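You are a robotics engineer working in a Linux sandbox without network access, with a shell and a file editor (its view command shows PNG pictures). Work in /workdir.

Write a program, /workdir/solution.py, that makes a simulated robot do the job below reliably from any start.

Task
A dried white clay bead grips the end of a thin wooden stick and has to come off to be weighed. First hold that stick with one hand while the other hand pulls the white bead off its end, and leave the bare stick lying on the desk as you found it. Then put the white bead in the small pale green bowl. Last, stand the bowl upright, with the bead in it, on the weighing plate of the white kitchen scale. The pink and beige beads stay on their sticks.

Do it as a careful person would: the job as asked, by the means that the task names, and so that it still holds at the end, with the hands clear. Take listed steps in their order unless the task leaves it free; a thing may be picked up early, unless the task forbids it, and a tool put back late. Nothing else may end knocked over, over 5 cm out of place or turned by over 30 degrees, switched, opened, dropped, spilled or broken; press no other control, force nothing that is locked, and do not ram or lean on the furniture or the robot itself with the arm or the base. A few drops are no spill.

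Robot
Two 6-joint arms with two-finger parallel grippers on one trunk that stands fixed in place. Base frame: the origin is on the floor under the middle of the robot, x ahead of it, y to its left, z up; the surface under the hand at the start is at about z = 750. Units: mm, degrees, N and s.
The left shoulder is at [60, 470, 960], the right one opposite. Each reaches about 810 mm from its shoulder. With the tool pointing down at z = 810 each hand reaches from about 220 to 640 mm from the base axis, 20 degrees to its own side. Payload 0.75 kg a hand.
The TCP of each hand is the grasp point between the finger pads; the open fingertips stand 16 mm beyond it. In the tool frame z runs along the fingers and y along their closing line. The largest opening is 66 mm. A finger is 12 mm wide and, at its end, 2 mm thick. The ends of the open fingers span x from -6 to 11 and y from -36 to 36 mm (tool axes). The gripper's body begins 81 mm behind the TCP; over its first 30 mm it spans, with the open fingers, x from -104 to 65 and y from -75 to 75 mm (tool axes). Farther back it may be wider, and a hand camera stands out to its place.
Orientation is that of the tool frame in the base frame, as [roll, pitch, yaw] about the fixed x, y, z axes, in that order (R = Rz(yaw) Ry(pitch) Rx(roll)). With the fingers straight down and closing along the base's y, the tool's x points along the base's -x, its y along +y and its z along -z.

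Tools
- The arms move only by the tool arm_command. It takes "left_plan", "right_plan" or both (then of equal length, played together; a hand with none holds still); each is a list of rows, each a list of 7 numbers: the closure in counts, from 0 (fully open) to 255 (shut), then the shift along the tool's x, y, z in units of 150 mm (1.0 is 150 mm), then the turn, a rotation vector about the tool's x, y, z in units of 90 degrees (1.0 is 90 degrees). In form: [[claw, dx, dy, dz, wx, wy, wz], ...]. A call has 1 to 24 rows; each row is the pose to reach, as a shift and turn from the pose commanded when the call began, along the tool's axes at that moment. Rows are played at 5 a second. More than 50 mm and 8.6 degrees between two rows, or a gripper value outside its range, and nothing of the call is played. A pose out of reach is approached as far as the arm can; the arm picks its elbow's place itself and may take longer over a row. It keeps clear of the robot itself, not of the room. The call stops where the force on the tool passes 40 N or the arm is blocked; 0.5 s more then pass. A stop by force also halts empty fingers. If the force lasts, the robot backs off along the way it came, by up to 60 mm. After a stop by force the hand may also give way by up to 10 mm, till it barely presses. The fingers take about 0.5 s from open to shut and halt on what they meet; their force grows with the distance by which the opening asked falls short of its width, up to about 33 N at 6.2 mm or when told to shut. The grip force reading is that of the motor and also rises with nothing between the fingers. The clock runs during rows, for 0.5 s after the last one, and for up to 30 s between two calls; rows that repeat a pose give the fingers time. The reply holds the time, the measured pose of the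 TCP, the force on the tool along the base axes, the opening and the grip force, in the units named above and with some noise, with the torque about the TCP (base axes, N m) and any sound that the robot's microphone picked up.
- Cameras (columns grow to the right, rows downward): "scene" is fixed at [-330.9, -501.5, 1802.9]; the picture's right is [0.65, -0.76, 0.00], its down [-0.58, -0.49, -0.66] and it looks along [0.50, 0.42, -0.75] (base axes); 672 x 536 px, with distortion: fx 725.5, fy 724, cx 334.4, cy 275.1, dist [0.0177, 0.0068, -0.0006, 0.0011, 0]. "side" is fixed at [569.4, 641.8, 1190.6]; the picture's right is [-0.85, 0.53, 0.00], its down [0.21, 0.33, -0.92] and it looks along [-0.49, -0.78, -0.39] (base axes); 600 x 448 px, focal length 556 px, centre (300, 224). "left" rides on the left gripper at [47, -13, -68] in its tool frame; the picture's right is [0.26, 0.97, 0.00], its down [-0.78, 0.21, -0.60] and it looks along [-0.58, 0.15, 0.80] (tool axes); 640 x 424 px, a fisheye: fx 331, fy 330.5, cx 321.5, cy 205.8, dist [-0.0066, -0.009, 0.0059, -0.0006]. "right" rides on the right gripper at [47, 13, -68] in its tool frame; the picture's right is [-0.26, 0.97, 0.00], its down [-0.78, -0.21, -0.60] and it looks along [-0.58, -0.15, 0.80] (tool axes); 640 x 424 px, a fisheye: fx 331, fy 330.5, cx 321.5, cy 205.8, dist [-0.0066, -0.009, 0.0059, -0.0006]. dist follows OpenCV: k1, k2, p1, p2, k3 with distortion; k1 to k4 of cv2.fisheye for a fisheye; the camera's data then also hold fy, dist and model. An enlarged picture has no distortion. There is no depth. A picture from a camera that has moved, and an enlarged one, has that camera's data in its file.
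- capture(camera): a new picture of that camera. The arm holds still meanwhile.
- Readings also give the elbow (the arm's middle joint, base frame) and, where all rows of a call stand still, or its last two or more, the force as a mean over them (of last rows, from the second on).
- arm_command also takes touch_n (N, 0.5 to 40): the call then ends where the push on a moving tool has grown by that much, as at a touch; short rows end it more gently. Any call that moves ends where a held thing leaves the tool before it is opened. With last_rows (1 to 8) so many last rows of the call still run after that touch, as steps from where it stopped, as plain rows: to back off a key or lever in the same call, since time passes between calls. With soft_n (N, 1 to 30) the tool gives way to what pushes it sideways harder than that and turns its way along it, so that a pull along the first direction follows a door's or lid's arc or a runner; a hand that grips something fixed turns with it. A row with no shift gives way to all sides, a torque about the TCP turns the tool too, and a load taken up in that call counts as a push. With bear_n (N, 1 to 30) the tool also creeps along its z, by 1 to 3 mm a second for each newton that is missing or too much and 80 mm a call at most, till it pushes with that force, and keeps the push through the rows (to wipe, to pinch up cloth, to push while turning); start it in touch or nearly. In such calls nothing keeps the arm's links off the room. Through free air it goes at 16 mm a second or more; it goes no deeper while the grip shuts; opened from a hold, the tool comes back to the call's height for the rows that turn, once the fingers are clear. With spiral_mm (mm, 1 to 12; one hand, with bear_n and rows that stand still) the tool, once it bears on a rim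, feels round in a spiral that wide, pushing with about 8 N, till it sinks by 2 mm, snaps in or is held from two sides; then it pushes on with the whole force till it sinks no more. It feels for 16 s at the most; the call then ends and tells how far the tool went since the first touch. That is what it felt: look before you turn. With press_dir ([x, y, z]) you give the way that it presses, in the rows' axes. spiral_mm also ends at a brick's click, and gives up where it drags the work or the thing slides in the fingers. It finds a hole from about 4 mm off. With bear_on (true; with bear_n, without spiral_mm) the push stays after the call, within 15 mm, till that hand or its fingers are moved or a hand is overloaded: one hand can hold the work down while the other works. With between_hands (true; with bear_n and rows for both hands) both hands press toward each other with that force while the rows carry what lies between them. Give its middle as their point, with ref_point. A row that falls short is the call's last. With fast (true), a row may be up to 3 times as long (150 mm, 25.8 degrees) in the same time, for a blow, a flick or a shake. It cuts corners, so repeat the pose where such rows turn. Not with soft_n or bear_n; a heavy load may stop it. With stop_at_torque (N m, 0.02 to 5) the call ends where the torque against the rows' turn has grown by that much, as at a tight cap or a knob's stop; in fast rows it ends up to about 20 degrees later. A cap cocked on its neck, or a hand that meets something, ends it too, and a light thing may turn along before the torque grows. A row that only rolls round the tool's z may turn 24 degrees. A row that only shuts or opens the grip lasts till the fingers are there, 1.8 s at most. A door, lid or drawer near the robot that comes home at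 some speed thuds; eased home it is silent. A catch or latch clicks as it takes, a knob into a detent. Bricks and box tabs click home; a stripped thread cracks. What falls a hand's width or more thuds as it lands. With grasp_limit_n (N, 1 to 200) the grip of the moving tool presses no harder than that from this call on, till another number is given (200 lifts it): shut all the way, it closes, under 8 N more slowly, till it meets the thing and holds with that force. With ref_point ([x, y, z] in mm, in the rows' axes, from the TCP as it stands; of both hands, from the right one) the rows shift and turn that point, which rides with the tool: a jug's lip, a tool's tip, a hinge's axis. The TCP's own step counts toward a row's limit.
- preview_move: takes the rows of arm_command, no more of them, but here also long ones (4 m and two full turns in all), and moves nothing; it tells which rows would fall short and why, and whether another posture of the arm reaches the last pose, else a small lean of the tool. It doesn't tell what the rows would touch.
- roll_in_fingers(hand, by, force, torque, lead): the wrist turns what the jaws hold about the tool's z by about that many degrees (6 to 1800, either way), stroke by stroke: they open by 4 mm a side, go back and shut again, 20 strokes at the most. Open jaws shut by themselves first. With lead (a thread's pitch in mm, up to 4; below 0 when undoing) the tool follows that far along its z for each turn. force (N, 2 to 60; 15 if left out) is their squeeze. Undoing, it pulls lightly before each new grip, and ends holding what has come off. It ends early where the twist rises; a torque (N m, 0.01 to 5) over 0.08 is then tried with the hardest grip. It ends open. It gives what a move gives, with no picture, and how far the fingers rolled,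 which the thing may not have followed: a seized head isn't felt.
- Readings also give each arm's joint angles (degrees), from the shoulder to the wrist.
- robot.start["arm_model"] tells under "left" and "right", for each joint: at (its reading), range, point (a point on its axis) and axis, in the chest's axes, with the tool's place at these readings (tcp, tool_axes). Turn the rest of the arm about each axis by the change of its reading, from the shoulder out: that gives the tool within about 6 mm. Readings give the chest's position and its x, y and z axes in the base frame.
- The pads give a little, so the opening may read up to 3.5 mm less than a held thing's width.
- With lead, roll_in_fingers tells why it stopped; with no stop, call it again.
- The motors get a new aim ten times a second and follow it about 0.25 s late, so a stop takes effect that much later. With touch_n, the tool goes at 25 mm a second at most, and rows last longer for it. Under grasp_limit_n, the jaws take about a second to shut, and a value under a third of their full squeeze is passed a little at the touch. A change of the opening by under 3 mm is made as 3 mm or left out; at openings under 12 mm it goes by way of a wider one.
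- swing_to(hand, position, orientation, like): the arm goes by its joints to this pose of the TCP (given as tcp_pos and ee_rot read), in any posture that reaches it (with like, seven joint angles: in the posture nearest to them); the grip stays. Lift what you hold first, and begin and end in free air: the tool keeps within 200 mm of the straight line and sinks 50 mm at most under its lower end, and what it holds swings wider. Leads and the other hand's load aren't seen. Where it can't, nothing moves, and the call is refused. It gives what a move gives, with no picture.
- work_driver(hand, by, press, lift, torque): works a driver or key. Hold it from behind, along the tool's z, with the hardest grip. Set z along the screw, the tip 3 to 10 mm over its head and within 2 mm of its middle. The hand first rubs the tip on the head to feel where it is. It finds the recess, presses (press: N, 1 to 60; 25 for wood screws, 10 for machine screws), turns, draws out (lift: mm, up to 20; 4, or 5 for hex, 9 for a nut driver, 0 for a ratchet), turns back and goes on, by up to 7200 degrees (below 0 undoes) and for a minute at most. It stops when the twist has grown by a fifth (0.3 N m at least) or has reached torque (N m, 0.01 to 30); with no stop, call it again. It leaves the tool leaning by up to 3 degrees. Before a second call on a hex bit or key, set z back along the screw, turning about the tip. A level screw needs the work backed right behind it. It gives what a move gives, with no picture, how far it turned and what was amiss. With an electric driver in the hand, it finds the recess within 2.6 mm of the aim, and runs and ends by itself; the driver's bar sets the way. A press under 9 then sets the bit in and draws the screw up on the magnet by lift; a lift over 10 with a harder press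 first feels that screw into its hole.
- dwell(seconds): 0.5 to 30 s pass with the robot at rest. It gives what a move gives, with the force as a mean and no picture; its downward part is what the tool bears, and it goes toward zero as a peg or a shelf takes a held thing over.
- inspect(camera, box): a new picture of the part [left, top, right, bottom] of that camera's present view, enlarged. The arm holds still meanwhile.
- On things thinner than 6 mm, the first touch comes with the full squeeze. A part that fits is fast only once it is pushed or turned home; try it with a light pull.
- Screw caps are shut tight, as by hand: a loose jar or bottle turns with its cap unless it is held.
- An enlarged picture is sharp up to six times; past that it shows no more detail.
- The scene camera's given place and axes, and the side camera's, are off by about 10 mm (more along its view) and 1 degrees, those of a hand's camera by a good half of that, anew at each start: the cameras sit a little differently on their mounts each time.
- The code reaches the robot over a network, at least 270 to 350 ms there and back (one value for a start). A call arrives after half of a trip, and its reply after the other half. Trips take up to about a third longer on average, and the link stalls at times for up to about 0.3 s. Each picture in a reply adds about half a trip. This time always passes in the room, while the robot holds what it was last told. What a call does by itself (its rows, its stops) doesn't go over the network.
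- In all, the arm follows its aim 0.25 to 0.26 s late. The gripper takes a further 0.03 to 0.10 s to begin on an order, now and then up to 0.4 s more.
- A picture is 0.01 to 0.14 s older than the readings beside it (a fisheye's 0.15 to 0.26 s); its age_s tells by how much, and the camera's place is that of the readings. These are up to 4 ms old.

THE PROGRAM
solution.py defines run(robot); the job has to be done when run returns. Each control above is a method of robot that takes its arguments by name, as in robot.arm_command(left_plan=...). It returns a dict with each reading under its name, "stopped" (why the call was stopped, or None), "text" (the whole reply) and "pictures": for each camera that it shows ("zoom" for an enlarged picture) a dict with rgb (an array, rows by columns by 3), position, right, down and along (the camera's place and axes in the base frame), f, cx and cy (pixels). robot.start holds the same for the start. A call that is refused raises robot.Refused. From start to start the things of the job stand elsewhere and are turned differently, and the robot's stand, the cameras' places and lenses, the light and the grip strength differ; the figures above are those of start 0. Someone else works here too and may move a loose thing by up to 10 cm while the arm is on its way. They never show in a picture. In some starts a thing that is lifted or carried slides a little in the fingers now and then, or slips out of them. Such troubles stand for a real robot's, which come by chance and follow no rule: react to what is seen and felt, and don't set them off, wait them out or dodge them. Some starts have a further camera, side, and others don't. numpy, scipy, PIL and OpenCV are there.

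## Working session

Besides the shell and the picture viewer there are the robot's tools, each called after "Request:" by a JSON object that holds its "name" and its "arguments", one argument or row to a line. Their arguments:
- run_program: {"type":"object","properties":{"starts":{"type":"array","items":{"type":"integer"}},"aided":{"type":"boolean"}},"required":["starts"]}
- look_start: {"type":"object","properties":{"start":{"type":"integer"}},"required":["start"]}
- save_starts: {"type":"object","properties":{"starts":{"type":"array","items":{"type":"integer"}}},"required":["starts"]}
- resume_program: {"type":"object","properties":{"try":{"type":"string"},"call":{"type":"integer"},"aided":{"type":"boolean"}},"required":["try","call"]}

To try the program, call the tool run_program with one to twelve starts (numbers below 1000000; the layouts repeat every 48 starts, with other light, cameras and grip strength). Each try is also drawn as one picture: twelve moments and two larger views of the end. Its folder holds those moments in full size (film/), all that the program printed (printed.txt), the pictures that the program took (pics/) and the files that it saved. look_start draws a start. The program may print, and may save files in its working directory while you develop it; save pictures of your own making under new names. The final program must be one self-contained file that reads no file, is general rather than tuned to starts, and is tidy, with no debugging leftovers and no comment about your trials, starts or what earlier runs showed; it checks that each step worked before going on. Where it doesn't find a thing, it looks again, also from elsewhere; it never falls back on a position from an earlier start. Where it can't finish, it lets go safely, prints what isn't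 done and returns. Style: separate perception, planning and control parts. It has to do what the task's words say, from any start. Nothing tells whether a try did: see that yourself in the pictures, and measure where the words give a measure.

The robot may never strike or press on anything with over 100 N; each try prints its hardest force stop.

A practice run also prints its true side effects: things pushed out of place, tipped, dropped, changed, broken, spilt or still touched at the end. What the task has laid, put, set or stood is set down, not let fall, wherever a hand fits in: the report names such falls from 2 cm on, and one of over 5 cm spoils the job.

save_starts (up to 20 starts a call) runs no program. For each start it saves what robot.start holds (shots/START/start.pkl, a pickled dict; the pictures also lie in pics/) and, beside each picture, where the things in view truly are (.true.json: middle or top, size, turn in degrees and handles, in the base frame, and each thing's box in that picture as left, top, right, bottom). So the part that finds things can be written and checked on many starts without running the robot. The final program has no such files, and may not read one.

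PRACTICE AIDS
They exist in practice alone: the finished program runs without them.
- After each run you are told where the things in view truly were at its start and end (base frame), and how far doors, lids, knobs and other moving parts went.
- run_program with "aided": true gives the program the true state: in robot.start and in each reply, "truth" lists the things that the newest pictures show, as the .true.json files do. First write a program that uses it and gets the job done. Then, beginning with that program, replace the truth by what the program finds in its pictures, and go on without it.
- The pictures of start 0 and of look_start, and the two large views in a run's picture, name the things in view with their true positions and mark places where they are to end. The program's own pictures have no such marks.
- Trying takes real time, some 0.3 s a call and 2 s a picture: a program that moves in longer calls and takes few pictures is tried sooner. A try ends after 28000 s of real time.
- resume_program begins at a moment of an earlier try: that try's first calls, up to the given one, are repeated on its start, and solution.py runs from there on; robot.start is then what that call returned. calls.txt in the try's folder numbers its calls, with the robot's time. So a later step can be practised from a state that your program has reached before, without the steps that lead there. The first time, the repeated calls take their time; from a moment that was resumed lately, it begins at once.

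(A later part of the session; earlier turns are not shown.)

Request:
{"name": "run_program", "arguments": {
  "starts": [100,101,102,103,104,105,106,107,108,109,110,111]
}}

```text
start 100: the program ran to its end; ended at 164 s after 92 calls; force stops 0; side effects: none; picture: runs/021_start100/film.png
truly, at the start (base frame, mm): white bead stick middle [333.0, 36.0, 756.0], turned -90.0 degrees; white clay bead middle [296.0, 21.0, 760.0], turned -90.0 degrees; bead bowl top [320.0, -66.0, 757.0], turned -175.0 degrees; bead bowl middle [320.0, -66.0, 767.0], turned -175.0 degrees; kitchen scale pan top [328.0, 250.0, 768.0], turned -90.0 degrees; clay trimming middle [455.0, -44.0, 754.0], turned -90.0 degrees; green modelling tool middle [483.0, -78.0, 756.0], turned 37.0 degrees; pointed clay offcut middle [485.0, 21.0, 755.0]; steel detail rod middle [544.0, -120.0, 756.0], turned 36.0 degrees; big clay offcut middle [552.0, -77.0, 755.0]; creased clay boot middle [553.0, -28.0, 758.0]; grey craft mat middle [565.0, -49.0, 751.0], turned -90.0 degrees; kitchen scale tare button middle [247.0, 211.0, 769.0], slid to -0.0 (shut 0.0, open 2.0); tablet power key middle [527.0, -287.0, 787.0], slid to -0.0 (shut 0.0, open 1.0); tablet back key middle [545.0, -306.0, 827.0], slid to -0.0 (shut 0.0, open 1.0); kitchen scale middle [310.0, 250.0, 759.0], turned -90.0 degrees
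truly, at the end (base frame, mm): white bead stick middle [331.0, 34.0, 752.0], turned -69.0 degrees; white clay bead middle [326.0, 247.0, 786.0], turned 22.0 degrees; bead bowl top [332.0, 248.0, 775.0], turned -133.0 degrees; bead bowl middle [332.0, 248.0, 785.0], turned -133.0 degrees; kitchen scale pan top [328.0, 250.0, 768.0], turned -90.0 degrees; kitchen scale middle [310.0, 250.0, 759.0], turned -90.0 degrees; kitchen scale tare button middle [247.0, 211.0, 769.0], slid to -0.0 (shut 0.0, open 2.0); blue clay ball middle [465.0, 285.0, 769.0]; white work tile middle [495.0, 310.0, 753.0], turned -88.0 degrees; tablet back key middle [545.0, -306.0, 827.0], slid to -0.0 (shut 0.0, open 1.0); tablet next key middle [557.0, -318.0, 852.0], slid to -0.0 (shut 0.0, open 1.0); clear clay roller middle [495.0, 413.0, 762.0], turned -89.0 degrees; large display base middle [500.0, -460.0, 802.0], turned -90.0 degrees; tablet power key middle [527.0, -287.0, 787.0], slid to -0.0 (shut 0.0, open 1.0); turntable plate middle [500.0, -460.0, 791.0], turned to -0.0 degrees (shut 0.0, open 360.0); pink clay ball middle [530.0, 345.0, 768.0]
truly, parts that move: kitchen scale tare button slides from 0 (shut) to 2 (open) mm: -0 at the start, -0 to -0 on the way, -0 at the end; tablet power key slides from 0 (shut) to 1 (open) mm: -0 at the start, -0 to -0 on the way, -0 at the end; tablet back key slides from 0 (shut) to 1 (open) mm: -0 at the start, -0 to -0 on the way, -0 at the end; tablet next key slides from 0 (shut) to 1 (open) mm: -0 at the start, -0 to -0 on the way, -0 at the end; turntable plate turns from 0 (shut) to 360 (open) degrees: -0 at the start, -0 to -0 on the way, -0 at the end

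start 101: the program ran to its end; ended at 214 s after 126 calls; force stops 0; side effects: none; picture: runs/021_start101/film.png
truly, at the start (base frame, mm): white bead stick middle [333.0, 86.0, 756.0], turned -90.0 degrees; white clay bead middle [296.0, 71.0, 760.0], turned -90.0 degrees; bead bowl top [267.0, -171.0, 757.0], turned 175.0 degrees; bead bowl middle [267.0, -171.0, 767.0], turned 175.0 degrees; kitchen scale pan top [328.0, 300.0, 768.0], turned -90.0 degrees; clay trimming middle [455.0, 6.0, 754.0], turned -90.0 degrees; green modelling tool middle [483.0, -28.0, 756.0], turned 37.0 degrees; tablet back key middle [545.0, -256.0, 827.0], slid to -0.0 (shut 0.0, open 1.0); tablet next key middle [557.0, -268.0, 852.0], slid to -0.0 (shut 0.0, open 1.0); steel detail rod middle [544.0, -70.0, 756.0], turned 36.0 degrees; kitchen scale middle [310.0, 300.0, 759.0], turned -90.0 degrees; kitchen scale tare button middle [247.0, 261.0, 769.0], slid to -0.0 (shut 0.0, open 2.0); tablet power key middle [527.0, -237.0, 787.0], slid to -0.0 (shut 0.0, open 1.0); big clay offcut middle [552.0, -27.0, 755.0]; pointed clay offcut middle [485.0, 71.0, 755.0]; blue clay ball middle [465.0, 335.0, 769.0]
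truly, at the end (base frame, mm): white bead stick middle [333.0, 87.0, 752.0], turned -68.0 degrees; white clay bead middle [327.0, 309.0, 786.0], turned -42.0 degrees; bead bowl top [333.0, 303.0, 775.0], turned -127.0 degrees; bead bowl middle [333.0, 303.0, 785.0], turned -127.0 degrees; kitchen scale pan top [328.0, 300.0, 768.0], turned -90.0 degrees; kitchen scale middle [310.0, 300.0, 759.0], turned -90.0 degrees; kitchen scale tare button middle [247.0, 261.0, 769.0], slid to -0.0 (shut 0.0, open 2.0); blue clay ball middle [465.0, 335.0, 769.0]; large display base middle [500.0, -410.0, 802.0], turned -90.0 degrees; turntable plate middle [500.0, -410.0, 791.0], turned to -0.0 degrees (shut 0.0, open 360.0); white work tile middle [495.0, 360.0, 753.0], turned -88.0 degrees; tablet next key middle [557.0, -268.0, 852.0], slid to -0.0 (shut 0.0, open 1.0); modelling turntable middle [500.0, -410.0, 766.0], turned -90.0 degrees; tablet back key middle [545.0, -256.0, 827.0], slid to -0.0 (shut 0.0, open 1.0); pink clay ball middle [530.0, 395.0, 768.0]; clear clay roller middle [495.0, 463.0, 762.0], turned -89.0 degrees
truly, parts that move: tablet back key slides from 0 (shut) to 1 (open) mm: -0 at the start, -0 to -0 on the way, -0 at the end; tablet next key slides from 0 (shut) to 1 (open) mm: -0 at the start, -0 to -0 on the way, -0 at the end; kitchen scale tare button slides from 0 (shut) to 2 (open) mm: -0 at the start, -0 to -0 on the way, -0 at the end; tablet power key slides from 0 (shut) to 1 (open) mm: -0 at the start, -0 to -0 on the way, -0 at the end; turntable plate turns from 0 (shut) to 360 (open) degrees: -0 at the start, -0 to -0 on the way, -0 at the end; tablet holder turns from 0 (shut) to -45 (open) degrees: 0.1 at the start, 0.1 to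 0.1 on the way, 0.1 at the end

start 102: the program ran to its end; ended at 211 s after 123 calls; force stops 0; side effects: none; picture: runs/021_start102/film.png
truly, at the start (base frame, mm): white bead stick middle [333.0, 36.0, 756.0], turned -90.0 degrees; white clay bead middle [296.0, 21.0, 760.0], turned -90.0 degrees; bead bowl top [347.0, -248.0, 757.0], turned 25.0 degrees; bead bowl middle [347.0, -248.0, 767.0], turned 25.0 degrees; kitchen scale pan top [328.0, 250.0, 768.0], turned -90.0 degrees; tablet next key middle [557.0, -318.0, 852.0], slid to -0.0 (shut 0.0, open 1.0); tablet back key middle [545.0, -306.0, 827.0], slid to -0.0 (shut 0.0, open 1.0); pointed clay offcut middle [485.0, 21.0, 755.0]; kitchen scale tare button middle [247.0, 211.0, 769.0], slid to -0.0 (shut 0.0, open 2.0); tablet power key middle [527.0, -287.0, 787.0], slid to -0.0 (shut 0.0, open 1.0); clay trimming middle [455.0, -44.0, 754.0], turned -90.0 degrees; lamp head middle [652.0, -140.0, 1115.0], turned to 15.0 degrees (shut 0.0, open 30.0); kitchen scale middle [310.0, 250.0, 759.0], turned -90.0 degrees; green modelling tool middle [483.0, -78.0, 756.0], turned 37.0 degrees; white tablet middle [608.0, -244.0, 818.0], turned -136.0 degrees; steel detail rod middle [544.0, -120.0, 756.0], turned 36.0 degrees
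truly, at the end (base frame, mm): white bead stick middle [334.0, 34.0, 752.0], turned -68.0 degrees; white clay bead middle [327.0, 241.0, 785.0], turned 5.0 degrees; bead bowl top [336.0, 255.0, 775.0], turned 68.0 degrees; bead bowl middle [336.0, 255.0, 785.0], turned 68.0 degrees; kitchen scale pan top [328.0, 250.0, 768.0], turned -90.0 degrees; kitchen scale middle [310.0, 250.0, 759.0], turned -90.0 degrees; kitchen scale tare button middle [247.0, 211.0, 769.0], slid to -0.0 (shut 0.0, open 2.0); blue clay ball middle [465.0, 285.0, 769.0]; white work tile middle [495.0, 310.0, 753.0], turned -88.0 degrees; tablet back key middle [545.0, -306.0, 827.0], slid to -0.0 (shut 0.0, open 1.0); tablet next key middle [557.0, -318.0, 852.0], slid to -0.0 (shut 0.0, open 1.0); clear clay roller middle [495.0, 413.0, 762.0], turned -89.0 degrees; large display base middle [500.0, -460.0, 802.0], turned -90.0 degrees; tablet power key middle [527.0, -287.0, 787.0], slid to -0.0 (shut 0.0, open 1.0); turntable plate middle [500.0, -460.0, 791.0], turned to -0.0 degrees (shut 0.0, open 360.0); pink clay ball middle [530.0, 345.0, 768.0]
truly, parts that move: tablet next key slides from 0 (shut) to 1 (open) mm: -0 at the start, -0 to -0 on the way, -0 at the end; tablet back key slides from 0 (shut) to 1 (open) mm: -0 at the start, -0 to -0 on the way, -0 at the end; kitchen scale tare button slides from 0 (shut) to 2 (open) mm: -0 at the start, -0 to -0 on the way, -0 at the end; tablet power key slides from 0 (shut) to 1 (open) mm: -0 at the start, -0 to -0 on the way, -0 at the end; lamp head turns from 0 (shut) to 30 (open) degrees: 15 at the start, 15 to 15 on the way, 15 at the end; turntable plate turns from 0 (shut) to 360 (open) degrees: -0 at the start, -0 to -0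 on the way, -0 at the end

start 103: the program ran to its end; ended at 209 s after 121 calls; force stops 0; side effects: none; picture: runs/021_start103/film.png
truly, at the start (base frame, mm): white bead stick middle [333.0, -14.0, 756.0], turned -90.0 degrees; white clay bead middle [296.0, -29.0, 760.0], turned -90.0 degrees; bead bowl top [241.0, -247.0, 757.0], turned 52.0 degrees; bead bowl middle [241.0, -247.0, 767.0], turned 52.0 degrees; kitchen scale pan top [328.0, 200.0, 768.0], turned -90.0 degrees; kitchen scale tare button middle [247.0, 161.0, 769.0], slid to -0.0 (shut 0.0, open 2.0); pointed clay offcut middle [485.0, -29.0, 755.0]; kitchen scale middle [310.0, 200.0, 759.0], turned -90.0 degrees; clay trimming middle [455.0, -94.0, 754.0], turned -90.0 degrees; tablet next key middle [557.0, -368.0, 852.0], slid to -0.0 (shut 0.0, open 1.0); tablet back key middle [545.0, -356.0, 827.0], slid to -0.0 (shut 0.0, open 1.0); green modelling tool middle [483.0, -128.0, 756.0], turned 37.0 degrees; blue clay ball middle [465.0, 235.0, 769.0]; lamp head middle [652.0, -190.0, 1115.0], turned to 15.0 degrees (shut 0.0, open 30.0); creased clay boot middle [553.0, -78.0, 758.0]; tablet power key middle [527.0, -337.0, 787.0], slid to -0.0 (shut 0.0, open 1.0)
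truly, at the end (base frame, mm): white bead stick middle [335.0, -16.0, 752.0], turned -68.0 degrees; white clay bead middle [345.0, 214.0, 785.0], turned 40.0 degrees; bead bowl top [335.0, 206.0, 775.0], turned 116.0 degrees; bead bowl middle [335.0, 206.0, 785.0], turned 116.0 degrees; kitchen scale pan top [328.0, 200.0, 768.0], turned -90.0 degrees; kitchen scale middle [310.0, 200.0, 759.0], turned -90.0 degrees; kitchen scale tare button middle [247.0, 161.0, 769.0], slid to -0.0 (shut 0.0, open 2.0); blue clay ball middle [465.0, 235.0, 769.0]; clear clay roller middle [495.0, 363.0, 762.0], turned -89.0 degrees; clear rolling paddle middle [465.0, 445.0, 767.0], turned -94.0 degrees; tablet back key middle [545.0, -356.0, 827.0], slid to -0.0 (shut 0.0, open 1.0); tablet next key middle [557.0, -368.0, 852.0], slid to -0.0 (shut 0.0, open 1.0); tablet power key middle [527.0, -337.0, 787.0], slid to -0.0 (shut 0.0, open 1.0); white work tile middle [495.0, 260.0, 753.0], turned -88.0 degrees; pink clay ball middle [530.0, 295.0, 768.0]; large display base middle [500.0, -510.0, 802.0], turned -90.0 degrees
truly, parts that move: kitchen scale tare button slides from 0 (shut) to 2 (open) mm: -0 at the start, -0 to -0 on the way, -0 at the end; tablet next key slides from 0 (shut) to 1 (open) mm: -0 at the start, -0 to -0 on the way, -0 at the end; tablet back key slides from 0 (shut) to 1 (open) mm: -0 at the start, -0 to -0 on the way, -0 at the end; lamp head turns from 0 (shut) to 30 (open) degrees: 15 at the start, 15 to 15 on the way, 15 at the end; tablet power key slides from 0 (shut) to 1 (open) mm: -0 at the start, -0 to -0 on the way, -0 at the end; turntable plate turns from 0 (shut) to 360 (open) degrees: -0 at the start, -0 to -0 on the way, -0 at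 the end

start 104: the program ran to its end; ended at 209 s after 125 calls; force stops 0; side effects: none; picture: runs/021_start104/film.png
truly, at the start (base frame, mm): white bead stick middle [333.0, 86.0, 756.0], turned -90.0 degrees; white clay bead middle [296.0, 71.0, 760.0], turned -90.0 degrees; bead bowl top [327.0, -205.0, 757.0], turned 73.0 degrees; bead bowl middle [327.0, -205.0, 767.0], turned 73.0 degrees; kitchen scale pan top [328.0, 300.0, 768.0], turned -90.0 degrees; tablet next key middle [557.0, -268.0, 852.0], slid to -0.0 (shut 0.0, open 1.0); tablet back key middle [545.0, -256.0, 827.0], slid to -0.0 (shut 0.0, open 1.0); tablet power key middle [527.0, -237.0, 787.0], slid to -0.0 (shut 0.0, open 1.0); green modelling tool middle [483.0, -28.0, 756.0], turned 37.0 degrees; white tablet middle [608.0, -194.0, 818.0], turned -136.0 degrees; steel detail rod middle [544.0, -70.0, 756.0], turned 36.0 degrees; tablet holder middle [611.0, -197.0, 817.0], turned to 0.1 degrees (shut 0.0, open -45.0); pink tablet case middle [578.0, -162.0, 756.0], turned -136.0 degrees; tablet case stand middle [624.0, -211.0, 794.0], turned to 0.0 degrees (shut 0.0, open -40.0); big clay offcut middle [552.0, -27.0, 755.0]; lamp head middle [652.0, -90.0, 1115.0], turned to 15.0 degrees (shut 0.0, open 30.0)
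truly, at the end (base frame, mm): white bead stick middle [332.0, 85.0, 752.0], turned -68.0 degrees; white clay bead middle [343.0, 306.0, 785.0], turned -146.0 degrees; bead bowl top [329.0, 302.0, 775.0], turned 114.0 degrees; bead bowl middle [329.0, 302.0, 785.0], turned 114.0 degrees; kitchen scale pan top [328.0, 300.0, 768.0], turned -90.0 degrees; kitchen scale middle [310.0, 300.0, 759.0], turned -90.0 degrees; kitchen scale tare button middle [247.0, 261.0, 769.0], slid to -0.0 (shut 0.0, open 2.0); blue clay ball middle [465.0, 335.0, 769.0]; large display base middle [500.0, -410.0, 802.0], turned -90.0 degrees; turntable plate middle [500.0, -410.0, 791.0], turned to -0.0 degrees (shut 0.0, open 360.0); white work tile middle [495.0, 360.0, 753.0], turned -88.0 degrees; tablet next key middle [557.0, -268.0, 852.0], slid to -0.0 (shut 0.0, open 1.0); tablet back key middle [545.0, -256.0, 827.0], slid to -0.0 (shut 0.0, open 1.0); modelling turntable middle [500.0, -410.0, 766.0], turned -90.0 degrees; pink clay ball middle [530.0, 395.0, 768.0]; clear clay roller middle [495.0, 463.0, 762.0], turned -89.0 degrees
truly, parts that move: tablet next key slides from 0 (shut) to 1 (open) mm: -0 at the start, -0 to -0 on the way, -0 at the end; tablet back key slides from 0 (shut) to 1 (open) mm: -0 at the start, -0 to -0 on the way, -0 at the end; tablet power key slides from 0 (shut) to 1 (open) mm: -0 at the start, -0 to -0 on the way, -0 at the end; tablet holder turns from 0 (shut) to -45 (open) degrees: 0.1 at the start, 0.1 to 0.1 on the way, 0.1 at the end; tablet case stand turns from 0 (shut) to -40 (open) degrees: 0 at the start, 0 to 0 on the way, 0 at the end; lamp head turns from 0 (shut) to 30 (open) degrees: 15 at the start, 15 to 15 on the way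, 15 at the end; kitchen scale tare button slides from 0 (shut) to 2 (open) mm: -0 at the start, -0 to -0 on the way, -0 at the end; turntable plate turns from 0 (shut) to 360 (open) degrees: -0 at the start, -0 to -0 on the way, -0 at the end

start 105: the program ran to its end; ended at 206 s after 127 calls; force stops 0; side effects: none; picture: runs/021_start105/film.png
truly, at the start (base frame, mm): white bead stick middle [483.0, -14.0, 756.0], turned -90.0 degrees; white clay bead middle [446.0, -29.0, 760.0], turned -90.0 degrees; bead bowl top [379.0, -151.0, 757.0], turned -130.0 degrees; bead bowl middle [379.0, -151.0, 767.0], turned -130.0 degrees; kitchen scale pan top [478.0, 200.0, 768.0], turned -90.0 degrees; kitchen scale tare button middle [397.0, 161.0, 769.0], slid to -0.0 (shut 0.0, open 2.0); kitchen scale middle [460.0, 200.0, 759.0], turned -90.0 degrees; blue clay ball middle [615.0, 235.0, 769.0]; green modelling tool middle [633.0, -128.0, 756.0], turned 37.0 degrees
truly, at the end (base frame, mm): white bead stick middle [482.0, -22.0, 752.0], turned 109.0 degrees; white clay bead middle [485.0, 192.0, 785.0], turned 168.0 degrees; bead bowl top [480.0, 205.0, 775.0], turned -71.0 degrees; bead bowl middle [480.0, 205.0, 785.0], turned -71.0 degrees; kitchen scale pan top [478.0, 200.0, 768.0], turned -90.0 degrees; kitchen scale tare button middle [397.0, 161.0, 769.0], slid to -0.0 (shut 0.0, open 2.0); kitchen scale middle [460.0, 200.0, 759.0], turned -90.0 degrees; blue clay ball middle [615.0, 235.0, 769.0]; striped work cloth middle [415.0, 632.0, 752.0], its own corners [[300.0, 728.0, 751.0], [314.0, 525.0, 751.0], [523.0, 542.0, 751.0], [506.0, 744.0, 753.0]], 94% lying open; clear rolling paddle middle [615.0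, 445.0, 767.0], turned -94.0 degrees; clear clay roller middle [645.0, 363.0, 762.0], turned -89.0 degrees; white work tile middle [645.0, 260.0, 753.0], turned -88.0 degrees; tablet power key middle [677.0, -337.0, 787.0], slid to -0.0 (shut 0.0, open 1.0); offcut tub lid middle [610.0, 555.0, 792.0], turned -82.0 degrees; tablet back key middle [695.0, -356.0, 827.0], slid to -0.0 (shut 0.0, open 1.0); large display base middle [650.0, -510.0, 802.0], turned -90.0 degrees
truly, parts that move: kitchen scale tare button slides from 0 (shut) to 2 (open) mm: -0 at the start, -0 to -0 on the way, -0 at the end; turntable plate turns from 0 (shut) to 360 (open) degrees: -0 at the start, -0 to -0 on the way, -0 at the end; tablet power key slides from 0 (shut) to 1 (open) mm: -0 at the start, -0 to -0 on the way, -0 at the end; tablet back key slides from 0 (shut) to 1 (open) mm: -0 at the start, -0 to -0 on the way, -0 at the end; tablet next key slides from 0 (shut) to 1 (open) mm: -0 at the start, -0 to -0 on the way, -0 at the end

start 106: the program ran to its end; ended at 201 s after 123 calls; force stops 0; side effects: none; picture: runs/021_start106/film.png
truly, at the start (base frame, mm): white bead stick middle [333.0, 36.0, 756.0], turned -90.0 degrees; white clay bead middle [296.0, 21.0, 760.0], turned -90.0 degrees; bead bowl top [269.0, -88.0, 757.0], turned -144.0 degrees; bead bowl middle [269.0, -88.0, 767.0], turned -144.0 degrees; kitchen scale pan top [328.0, 250.0, 768.0], turned -90.0 degrees; kitchen scale middle [310.0, 250.0, 759.0], turned -90.0 degrees; kitchen scale tare button middle [247.0, 211.0, 769.0], slid to -0.0 (shut 0.0, open 2.0); green modelling tool middle [483.0, -78.0, 756.0], turned 37.0 degrees; blue clay ball middle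 [465.0, 285.0, 769.0]; lamp head middle [652.0, -140.0, 1115.0], turned to 15.0 degrees (shut 0.0, open 30.0); steel detail rod middle [544.0, -120.0, 756.0], turned 36.0 degrees; pointed clay offcut middle [485.0, 21.0, 755.0]; white work tile middle [495.0, 310.0, 753.0], turned -88.0 degrees; tablet next key middle [557.0, -318.0, 852.0], slid to -0.0 (shut 0.0, open 1.0); tablet back key middle [545.0, -306.0, 827.0], slid to -0.0 (shut 0.0, open 1.0); black clay ball middle [538.0, 275.0, 765.0]
truly, at the end (base frame, mm): white bead stick middle [336.0, 35.0, 752.0], turned -69.0 degrees; white clay bead middle [327.0, 253.0, 785.0], turned -41.0 degrees; bead bowl top [327.0, 246.0, 775.0], turned -83.0 degrees; bead bowl middle [327.0, 246.0, 785.0], turned -83.0 degrees; kitchen scale pan top [328.0, 250.0, 768.0], turned -90.0 degrees; kitchen scale middle [310.0, 250.0, 759.0], turned -90.0 degrees; kitchen scale tare button middle [247.0, 211.0, 769.0], slid to -0.0 (shut 0.0, open 2.0); blue clay ball middle [465.0, 285.0, 769.0]; white work tile middle [495.0, 310.0, 753.0], turned -88.0 degrees; tablet back key middle [545.0, -306.0, 827.0], slid to -0.0 (shut 0.0, open 1.0); clear clay roller middle [495.0, 413.0, 762.0], turned -89.0 degrees; tablet next key middle [557.0, -318.0, 852.0], slid to -0.0 (shut 0.0, open 1.0); large display base middle [500.0, -460.0, 802.0], turned -90.0 degrees; turntable plate middle [500.0, -460.0, 791.0], turned to -0.0 degrees (shut 0.0, open 360.0); tablet power key middle [527.0, -287.0, 787.0], slid to -0.0 (shut 0.0, open 1.0); pink clay ball middle [530.0, 345.0, 768.0]
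truly, parts that move: kitchen scale tare button slides from 0 (shut) to 2 (open) mm: -0 at the start, -0 to -0 on the way, -0 at the end; lamp head turns from 0 (shut) to 30 (open) degrees: 15 at the start, 15 to 15 on the way, 15 at the end; tablet next key slides from 0 (shut) to 1 (open) mm: -0 at the start, -0 to -0 on the way, -0 at the end; tablet back key slides from 0 (shut) to 1 (open) mm: -0 at the start, -0 to -0 on the way, -0 at the end; turntable plate turns from 0 (shut) to 360 (open) degrees: -0 at the start, -0 to -0 on the way, -0 at the end; tablet power key slides from 0 (shut) to 1 (open) mm: -0 at the start, -0 to -0 on the way, -0 at the end
While trying to stand the bowl on the scale: stopped in row 7 (left hand): the held thing left the tool; the commanded pose is now the measured one.

start 107: the program ran to its end; ended at 162 s after 97 calls; force stops 0; side effects: none; picture: runs/021_start107/film.png
truly, at the start (base frame, mm): white bead stick middle [383.0, 36.0, 756.0], turned -90.0 degrees; white clay bead middle [346.0, 21.0, 760.0], turned -90.0 degrees; bead bowl top [337.0, -66.0, 757.0], turned 151.0 degrees; bead bowl middle [337.0, -66.0, 767.0], turned 151.0 degrees; kitchen scale pan top [378.0, 250.0, 768.0], turned -90.0 degrees; kitchen scale tare button middle [297.0, 211.0, 769.0], slid to -0.0 (shut 0.0, open 2.0); clay trimming middle [505.0, -44.0, 754.0], turned -90.0 degrees; green modelling tool middle [533.0, -78.0, 756.0], turned 37.0 degrees; kitchen scale middle [360.0, 250.0, 759.0], turned -90.0 degrees; pointed clay offcut middle [535.0, 21.0, 755.0]; steel detail rod middle [594.0, -120.0, 756.0], turned 36.0 degrees; lamp head middle [702.0, -140.0, 1115.0], turned to 15.0 degrees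 (shut 0.0, open 30.0); tablet back key middle [595.0, -306.0, 827.0], slid to -0.0 (shut 0.0, open 1.0); big clay offcut middle [602.0, -77.0, 755.0]; tablet next key middle [607.0, -318.0, 852.0], slid to -0.0 (shut 0.0, open 1.0); tablet power key middle [577.0, -287.0, 787.0], slid to -0.0 (shut 0.0, open 1.0)
truly, at the end (base frame, mm): white bead stick middle [382.0, 35.0, 752.0], turned -69.0 degrees; white clay bead middle [390.0, 270.0, 785.0], turned -92.0 degrees; bead bowl top [381.0, 257.0, 775.0], turned -162.0 degrees; bead bowl middle [381.0, 257.0, 785.0], turned -162.0 degrees; kitchen scale pan top [378.0, 250.0, 768.0], turned -90.0 degrees; kitchen scale middle [360.0, 250.0, 759.0], turned -90.0 degrees; kitchen scale tare button middle [297.0, 211.0, 769.0], slid to -0.0 (shut 0.0, open 2.0); blue clay ball middle [515.0, 285.0, 769.0]; white work tile middle [545.0, 310.0, 753.0], turned -88.0 degrees; large display base middle [550.0, -460.0, 802.0], turned -90.0 degrees; clear clay roller middle [545.0, 413.0, 762.0], turned -89.0 degrees; turntable plate middle [550.0, -460.0, 791.0], turned to -0.0 degrees (shut 0.0, open 360.0); tablet back key middle [595.0, -306.0, 827.0], slid to -0.0 (shut 0.0, open 1.0); tablet next key middle [607.0, -318.0, 852.0], slid to -0.0 (shut 0.0, open 1.0); tablet power key middle [577.0, -287.0, 787.0], slid to -0.0 (shut 0.0, open 1.0); clear rolling paddle middle [515.0, 495.0, 767.0], turned -94.0 degrees
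truly, parts that move: kitchen scale tare button slides from 0 (shut) to 2 (open) mm: -0 at the start, -0 to -0 on the way, -0 at the end; lamp head turns from 0 (shut) to 30 (open) degrees: 15 at the start, 15 to 15 on the way, 15 at the end; tablet back key slides from 0 (shut) to 1 (open) mm: -0 at the start, -0 to -0 on the way, -0 at the end; tablet next key slides from 0 (shut) to 1 (open) mm: -0 at the start, -0 to -0 on the way, -0 at the end; tablet power key slides from 0 (shut) to 1 (open) mm: -0 at the start, -0 to -0 on the way, -0 at the end; turntable plate turns from 0 (shut) to 360 (open) degrees: -0 at the start, -0 to -0 on the way, -0 at the end; tablet holder turns from 0 (shut) to -45 (open) degrees: 0.1 at the start, 0.1 to 0.1 on the way, 0.1 at the end

start 108: the program ran to its end; ended at 201 s after 125 calls; force stops 0; side effects: none; picture: runs/021_start108/film.png
truly, at the start (base frame, mm): white bead stick middle [333.0, 86.0, 756.0], turned -90.0 degrees; white clay bead middle [296.0, 71.0, 760.0], turned -90.0 degrees; bead bowl top [277.0, -229.0, 757.0], turned -41.0 degrees; bead bowl middle [277.0, -229.0, 767.0], turned -41.0 degrees; kitchen scale pan top [328.0, 300.0, 768.0], turned -90.0 degrees; tablet next key middle [557.0, -268.0, 852.0], slid to -0.0 (shut 0.0, open 1.0); kitchen scale middle [310.0, 300.0, 759.0], turned -90.0 degrees; kitchen scale tare button middle [247.0, 261.0, 769.0], slid to -0.0 (shut 0.0, open 2.0); tablet back key middle [545.0, -256.0, 827.0], slid to -0.0 (shut 0.0, open 1.0); blue clay ball middle [465.0, 335.0, 769.0]; pointed clay offcut middle [485.0, 71.0, 755.0]; tablet power key middle [527.0, -237.0, 787.0], slid to -0.0 (shut 0.0, open 1.0); lamp head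 middle [652.0, -90.0, 1115.0], turned to 15.0 degrees (shut 0.0, open 30.0); clay trimming middle [455.0, 6.0, 754.0], turned -90.0 degrees; black clay ball middle [538.0, 325.0, 765.0]; white tablet middle [608.0, -194.0, 818.0], turned -136.0 degrees
truly, at the end (base frame, mm): white bead stick middle [332.0, 84.0, 752.0], turned -69.0 degrees; white clay bead middle [325.0, 282.0, 785.0], turned 29.0 degrees; bead bowl top [328.0, 294.0, 775.0], turned -49.0 degrees; bead bowl middle [328.0, 294.0, 785.0], turned -49.0 degrees; kitchen scale pan top [328.0, 300.0, 768.0], turned -90.0 degrees; kitchen scale middle [310.0, 300.0, 759.0], turned -90.0 degrees; kitchen scale tare button middle [247.0, 261.0, 769.0], slid to -0.0 (shut 0.0, open 2.0); blue clay ball middle [465.0, 335.0, 769.0]; large display base middle [500.0, -410.0, 802.0], turned -90.0 degrees; turntable plate middle [500.0, -410.0, 791.0], turned to -0.0 degrees (shut 0.0, open 360.0); white work tile middle [495.0, 360.0, 753.0], turned -88.0 degrees; tablet next key middle [557.0, -268.0, 852.0], slid to -0.0 (shut 0.0, open 1.0); modelling turntable middle [500.0, -410.0, 766.0], turned -90.0 degrees; tablet back key middle [545.0, -256.0, 827.0], slid to -0.0 (shut 0.0, open 1.0); clear clay roller middle [495.0, 463.0, 762.0], turned -89.0 degrees; pink clay ball middle [530.0, 395.0, 768.0]
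truly, parts that move: tablet next key slides from 0 (shut) to 1 (open) mm: -0 at the start, -0 to -0 on the way, -0 at the end; kitchen scale tare button slides from 0 (shut) to 2 (open) mm: -0 at the start, -0 to -0 on the way, -0 at the end; tablet back key slides from 0 (shut) to 1 (open) mm: -0 at the start, -0 to -0 on the way, -0 at the end; tablet power key slides from 0 (shut) to 1 (open) mm: -0 at the start, -0 to -0 on the way, -0 at the end; lamp head turns from 0 (shut) to 30 (open) degrees: 15 at the start, 15 to 15 on the way, 15 at the end; turntable plate turns from 0 (shut) to 360 (open) degrees: -0 at the start, -0 to -0 on the way, -0 at the end

start 109: the program ran to its end; ended at 216 s after 123 calls; force stops 0; side effects: none; picture: runs/021_start109/film.png
truly, at the start (base frame, mm): white bead stick middle [383.0, 36.0, 756.0], turned -90.0 degrees; white clay bead middle [346.0, 21.0, 760.0], turned -90.0 degrees; bead bowl top [272.0, -209.0, 757.0], turned -38.0 degrees; bead bowl middle [272.0, -209.0, 767.0], turned -38.0 degrees; kitchen scale pan top [378.0, 250.0, 768.0], turned -90.0 degrees; tablet next key middle [607.0, -318.0, 852.0], slid to -0.0 (shut 0.0, open 1.0); tablet back key middle [595.0, -306.0, 827.0], slid to -0.0 (shut 0.0, open 1.0); tablet power key middle [577.0, -287.0, 787.0], slid to -0.0 (shut 0.0, open 1.0); white tablet middle [658.0, -244.0, 818.0], turned -136.0 degrees; tablet holder middle [661.0, -247.0, 817.0], turned to 0.1 degrees (shut 0.0, open -45.0); lamp head middle [702.0, -140.0, 1115.0], turned to 15.0 degrees (shut 0.0, open 30.0); large display base middle [550.0, -460.0, 802.0], turned -90.0 degrees; kitchen scale tare button middle [297.0, 211.0, 769.0],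 slid to -0.0 (shut 0.0, open 2.0); turntable plate middle [550.0, -460.0, 791.0], turned to -0.0 degrees (shut 0.0, open 360.0); steel detail rod middle [594.0, -120.0, 756.0], turned 36.0 degrees; pink tablet case middle [628.0, -212.0, 756.0], turned -136.0 degrees
truly, at the end (base frame, mm): white bead stick middle [381.0, 35.0, 752.0], turned -69.0 degrees; white clay bead middle [363.0, 257.0, 785.0], turned 110.0 degrees; bead bowl top [379.0, 253.0, 775.0], turned 12.0 degrees; bead bowl middle [379.0, 253.0, 785.0], turned 12.0 degrees; kitchen scale pan top [378.0, 250.0, 768.0], turned -90.0 degrees; kitchen scale middle [360.0, 250.0, 759.0], turned -90.0 degrees; kitchen scale tare button middle [297.0, 211.0, 769.0], slid to -0.0 (shut 0.0, open 2.0); blue clay ball middle [515.0, 285.0, 769.0]; white work tile middle [545.0, 310.0, 753.0], turned -88.0 degrees; large display base middle [550.0, -460.0, 802.0], turned -90.0 degrees; clear clay roller middle [545.0, 413.0, 762.0], turned -89.0 degrees; turntable plate middle [550.0, -460.0, 791.0], turned to -0.0 degrees (shut 0.0, open 360.0); tablet back key middle [595.0, -306.0, 827.0], slid to -0.0 (shut 0.0, open 1.0); tablet next key middle [607.0, -318.0, 852.0], slid to -0.0 (shut 0.0, open 1.0); tablet power key middle [577.0, -287.0, 787.0], slid to -0.0 (shut 0.0, open 1.0); clear rolling paddle middle [515.0, 495.0, 767.0], turned -94.0 degrees
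truly, parts that move: tablet next key slides from 0 (shut) to 1 (open) mm: -0 at the start, -0 to -0 on the way, -0 at the end; tablet back key slides from 0 (shut) to 1 (open) mm: -0 at the start, -0 to -0 on the way, -0 at the end; tablet power key slides from 0 (shut) to 1 (open) mm: -0 at the start, -0 to -0 on the way, -0 at the end; tablet holder turns from 0 (shut) to -45 (open) degrees: 0.1 at the start, 0.1 to 0.1 on the way, 0.1 at the end; lamp head turns from 0 (shut) to 30 (open) degrees: 15 at the start, 15 to 15 on the way, 15 at the end; kitchen scale tare button slides from 0 (shut) to 2 (open) mm: -0 at the start, -0 to -0 on the way, -0 at the end; turntable plate turns from 0 (shut) to 360 (open) degrees: -0 at the start, -0 to -0 on the way, -0 at the end

start 110: the program ran to its end; ended at 174 s after 101 calls; force stops 0; side effects: none; picture: runs/021_start110/film.png
truly, at the start (base frame, mm): white bead stick middle [333.0, 86.0, 756.0], turned -90.0 degrees; white clay bead middle [296.0, 71.0, 760.0], turned -90.0 degrees; bead bowl top [223.0, -90.0, 757.0], turned 178.0 degrees; bead bowl middle [223.0, -90.0, 767.0], turned 178.0 degrees; kitchen scale pan top [328.0, 300.0, 768.0], turned -90.0 degrees; large display base middle [500.0, -410.0, 802.0], turned -90.0 degrees; turntable plate middle [500.0, -410.0, 791.0], turned to -0.0 degrees (shut 0.0, open 360.0); modelling turntable middle [500.0, -410.0, 766.0], turned -90.0 degrees; kitchen scale middle [310.0, 300.0, 759.0], turned -90.0 degrees; pink paint pan middle [450.0, -535.0, 756.0], turned -90.0 degrees; blue clay ball middle [465.0, 335.0, 769.0]; tablet next key middle [557.0, -268.0, 852.0], slid to -0.0 (shut 0.0, open 1.0); lid middle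 [750.0, -470.0, 960.0], turned -90.0 degrees; small display base middle [580.0, -545.0, 756.0], turned -50.0 degrees; kitchen scale tare button middle [247.0, 261.0, 769.0], slid to -0.0 (shut 0.0, open 2.0); blue paint pan middle [450.0, -600.0, 756.0], turned -90.0 degrees
truly, at the end (base frame, mm): white bead stick middle [334.0, 84.0, 752.0], turned -69.0 degrees; white clay bead middle [335.0, 307.0, 786.0], turned 125.0 degrees; bead bowl top [329.0, 301.0, 775.0], turned -170.0 degrees; bead bowl middle [329.0, 301.0, 785.0], turned -170.0 degrees; kitchen scale pan top [328.0, 300.0, 768.0], turned -90.0 degrees; kitchen scale middle [310.0, 300.0, 759.0], turned -90.0 degrees; kitchen scale tare button middle [247.0, 261.0, 769.0], slid to -0.0 (shut 0.0, open 2.0); blue clay ball middle [465.0, 335.0, 769.0]; large display base middle [500.0, -410.0, 802.0], turned -90.0 degrees; turntable plate middle [500.0, -410.0, 791.0], turned to -0.0 degrees (shut 0.0, open 360.0); white work tile middle [495.0, 360.0, 753.0], turned -88.0 degrees; modelling turntable middle [500.0, -410.0, 766.0], turned -90.0 degrees; tablet next key middle [557.0, -268.0, 852.0], slid to -0.0 (shut 0.0, open 1.0); tablet back key middle [545.0, -256.0, 827.0], slid to -0.0 (shut 0.0, open 1.0); tablet power key middle [527.0, -237.0, 787.0], slid to -0.0 (shut 0.0, open 1.0); clear clay roller middle [495.0, 463.0, 762.0], turned -89.0 degrees
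truly, parts that move: turntable plate turns from 0 (shut) to 360 (open) degrees: -0 at the start, -0 to -0 on the way, -0 at the end; tablet next key slides from 0 (shut) to 1 (open) mm: -0 at the start, -0 to -0 on the way, -0 at the end; kitchen scale tare button slides from 0 (shut) to 2 (open) mm: -0 at the start, -0 to -0 on the way, -0 at the end; tablet back key slides from 0 (shut) to 1 (open) mm: -0 at the start, -0 to -0 on the way, -0 at the end; tablet power key slides from 0 (shut) to 1 (open) mm: -0 at the start, -0 to -0 on the way, -0 at the end

start 111: the program ran to its end; ended at 224 s after 131 calls; force stops 0; side effects: none; picture: runs/021_start111/film.png
truly, at the start (base frame, mm): white bead stick middle [383.0, -14.0, 756.0], turned -90.0 degrees; white clay bead middle [346.0, -29.0, 760.0], turned -90.0 degrees; bead bowl top [277.0, -138.0, 757.0], turned 153.0 degrees; bead bowl middle [277.0, -138.0, 767.0], turned 153.0 degrees; kitchen scale pan top [378.0, 200.0, 768.0], turned -90.0 degrees; kitchen scale tare button middle [297.0, 161.0, 769.0], slid to -0.0 (shut 0.0, open 2.0); kitchen scale middle [360.0, 200.0, 759.0], turned -90.0 degrees; green modelling tool middle [533.0, -128.0, 756.0], turned 37.0 degrees; tablet back key middle [595.0, -356.0, 827.0], slid to -0.0 (shut 0.0, open 1.0); tablet next key middle [607.0, -368.0, 852.0], slid to -0.0 (shut 0.0, open 1.0); tablet power key middle [577.0, -337.0, 787.0], slid to -0.0 (shut 0.0, open 1.0); steel detail rod middle [594.0, -170.0, 756.0], turned 36.0 degrees; blue clay ball middle [515.0, 235.0, 769.0]; pointed clay offcut middle [535.0, -29.0, 755.0]; big clay offcut middle [602.0, -127.0, 755.0]; white tablet middle [658.0, -294.0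, 818.0], turned -136.0 degrees
truly, at the end (base frame, mm): white bead stick middle [381.0, -12.0, 752.0], turned -69.0 degrees; white clay bead middle [384.0, 214.0, 785.0], turned 108.0 degrees; bead bowl top [380.0, 201.0, 775.0], turned 172.0 degrees; bead bowl middle [380.0, 201.0, 785.0], turned 172.0 degrees; kitchen scale pan top [378.0, 200.0, 768.0], turned -90.0 degrees; kitchen scale middle [360.0, 200.0, 759.0], turned -90.0 degrees; kitchen scale tare button middle [297.0, 161.0, 769.0], slid to -0.0 (shut 0.0, open 2.0); blue clay ball middle [515.0, 235.0, 769.0]; clear rolling paddle middle [515.0, 445.0, 767.0], turned -94.0 degrees; clear clay roller middle [545.0, 363.0, 762.0], turned -89.0 degrees; white work tile middle [545.0, 260.0, 753.0], turned -88.0 degrees; tablet power key middle [577.0, -337.0, 787.0], slid to -0.0 (shut 0.0, open 1.0); tablet back key middle [595.0, -356.0, 827.0], slid to -0.0 (shut 0.0, open 1.0); tablet next key middle [607.0, -368.0, 852.0], slid to -0.0 (shut 0.0, open 1.0); pink clay ball middle [580.0, 295.0, 768.0]; large display base middle [550.0, -510.0, 802.0], turned -90.0 degrees
truly, parts that move: kitchen scale tare button slides from 0 (shut) to 2 (open) mm: -0 at the start, -0 to -0 on the way, -0 at the end; tablet back key slides from 0 (shut) to 1 (open) mm: -0 at the start, -0 to -0 on the way, -0 at the end; tablet next key slides from 0 (shut) to 1 (open) mm: -0 at the start, -0 to -0 on the way, -0 at the end; tablet power key slides from 0 (shut) to 1 (open) mm: -0 at the start, -0 to -0 on the way, -0 at the end; turntable plate turns from 0 (shut) to 360 (open) degrees: -0 at the start, -0 to -0 on the way, -0 at the end
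While trying to stand the bowl on the scale: stopped in row 9 (left hand): the held thing left the tool; the commanded pose is now the measured one.
```

View /workdir/runs/021_start106/film.png

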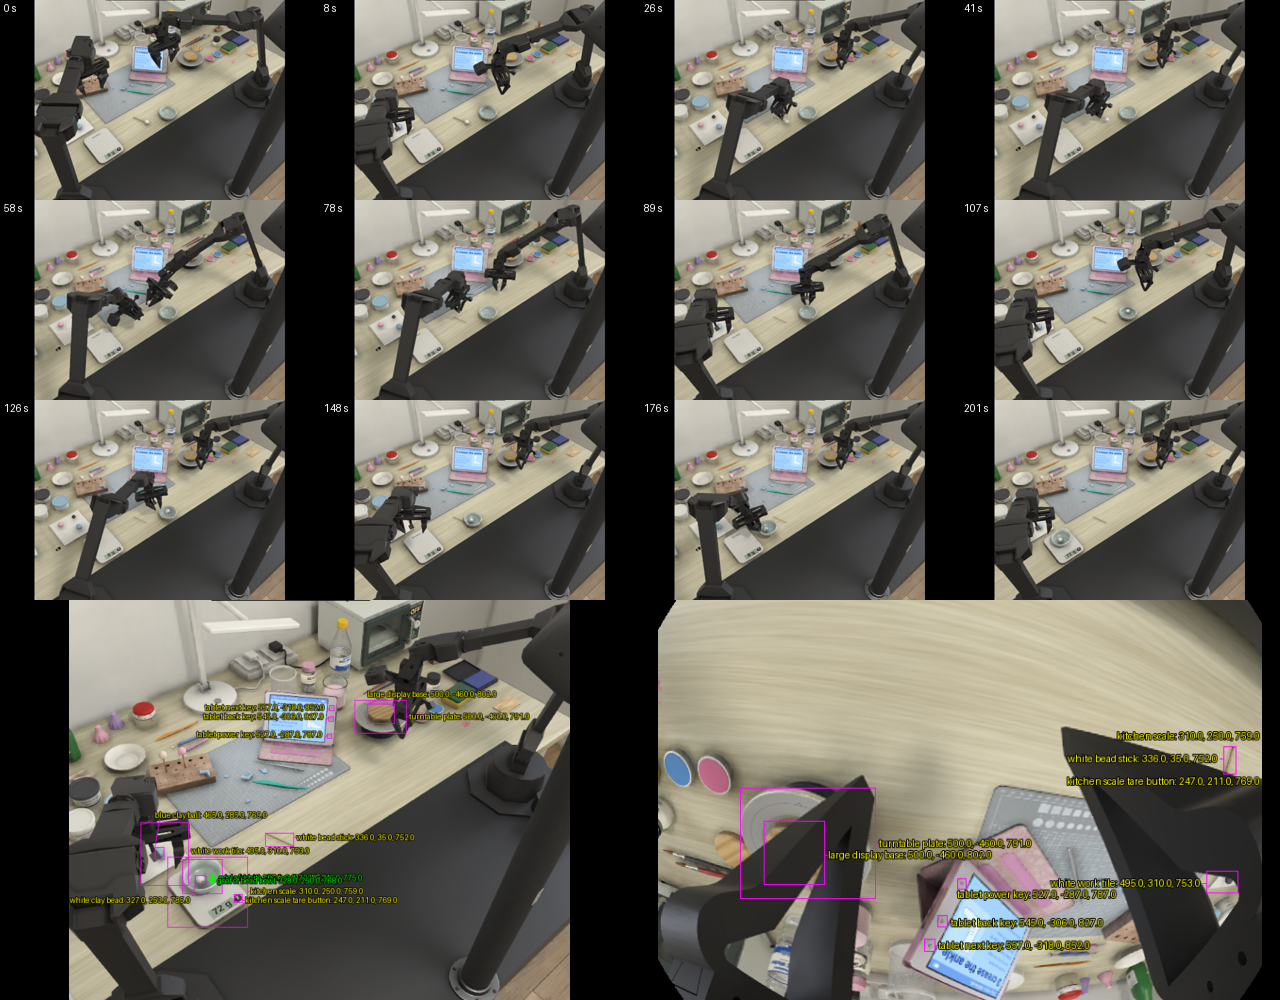

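View /workdir/runs/021_start111/film.png

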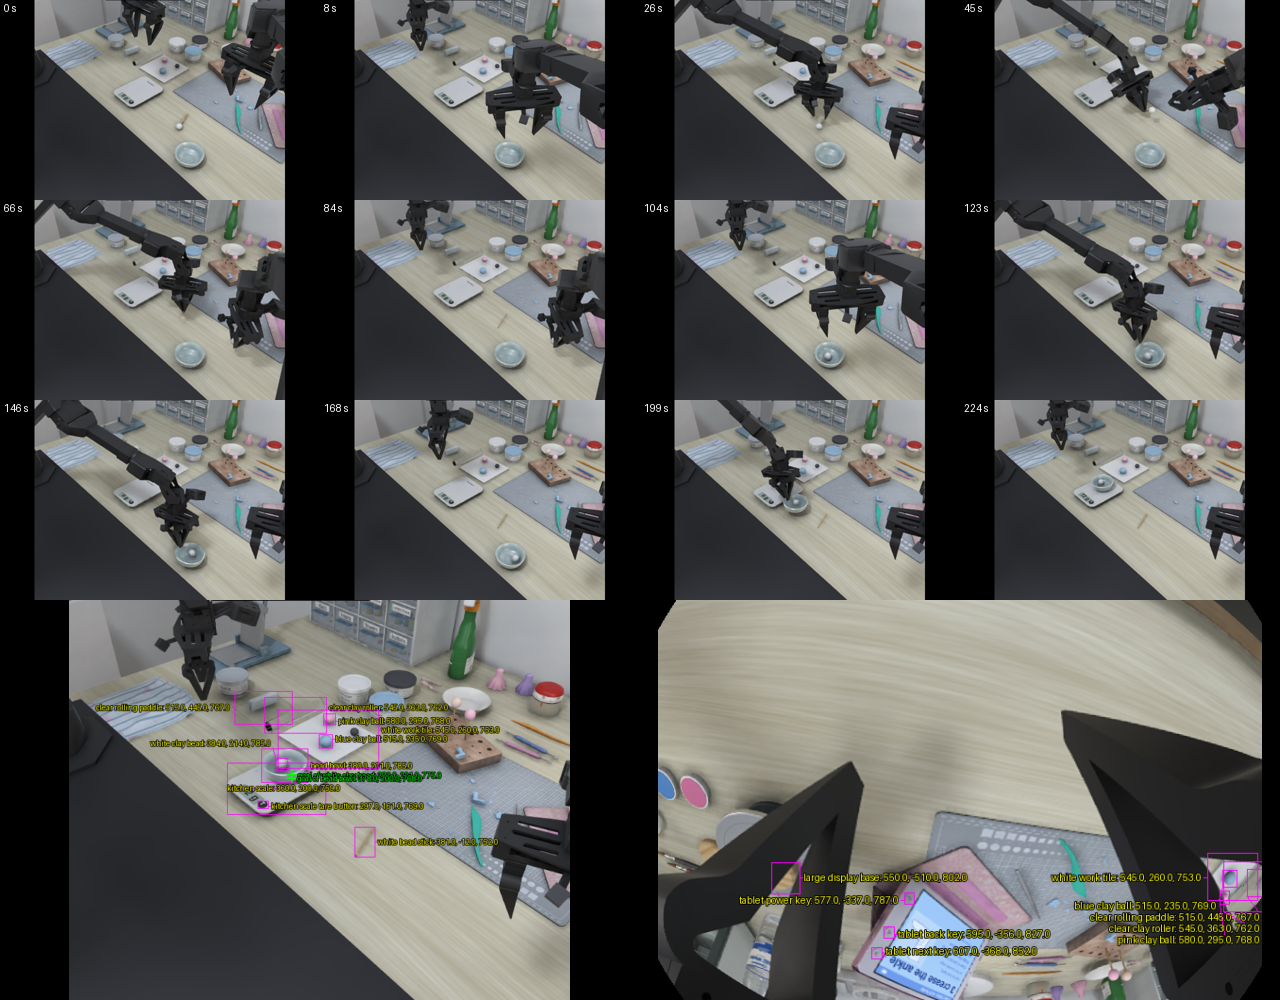

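```bash
cd /workdir && md5sum solution.py && for d in runs/021_*; do echo "$d: $(cat $d/printed.txt | tr '\n' '|')"; done; ls runs/021_start106; grep -n -i "left the tool\|stop" runs/021_start106/calls.txt runs/021_start111/calls.txt | cut -c1-220; head -c 600 runs/021_start106/calls.txt
```

```text
02f71246bc1b89f2ca6fad306599e351  solution.py
runs/021_start100: 
runs/021_start101: 
runs/021_start102: 
runs/021_start103: 
runs/021_start104: 
runs/021_start105: 
runs/021_start106: While trying to stand the bowl on the scale: stopped in row 7 (left hand): the held thing left the tool; the commanded pose is now the measured one.|
runs/021_start107: 
runs/021_start108: 
runs/021_start109: 
runs/021_start110: 
runs/021_start111: While trying to stand the bowl on the scale: stopped in row 9 (left hand): the held thing left the tool; the commanded pose is now the measured one.|
calls.txt
film
film.png
pics
printed.txt
solution.py
1 0.8 s capture
2 3.5 s arm_command
3 6.7 s arm_command
4 7.0 s capture
5 7.5 s capture
6 13.0 s arm_command
7 15.8 s arm_command
8 16.1 s capture
9 18.5 s arm_command
10 22.3 s arm_command
11 22.6 s capture
12 25.6 s arm_command
13 25.9 s capture
14 29.4 s arm_command
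15 31.2 s arm_command
16 32.4 s arm_command
17 34.0 s arm_command
18 35.2 s arm_command
19 36.2 s arm_command
20 37.8 s arm_command
21 39.8 s arm_command
22 41.4 s arm_command
23 46.9 s arm_command
24 48.5 s arm_command
25 48.8 s capture
26 50.5 s arm_command
27 50.8 s capture
28 52.2 s arm_command
29 52.5 s capture
30 54.8 s ar
```

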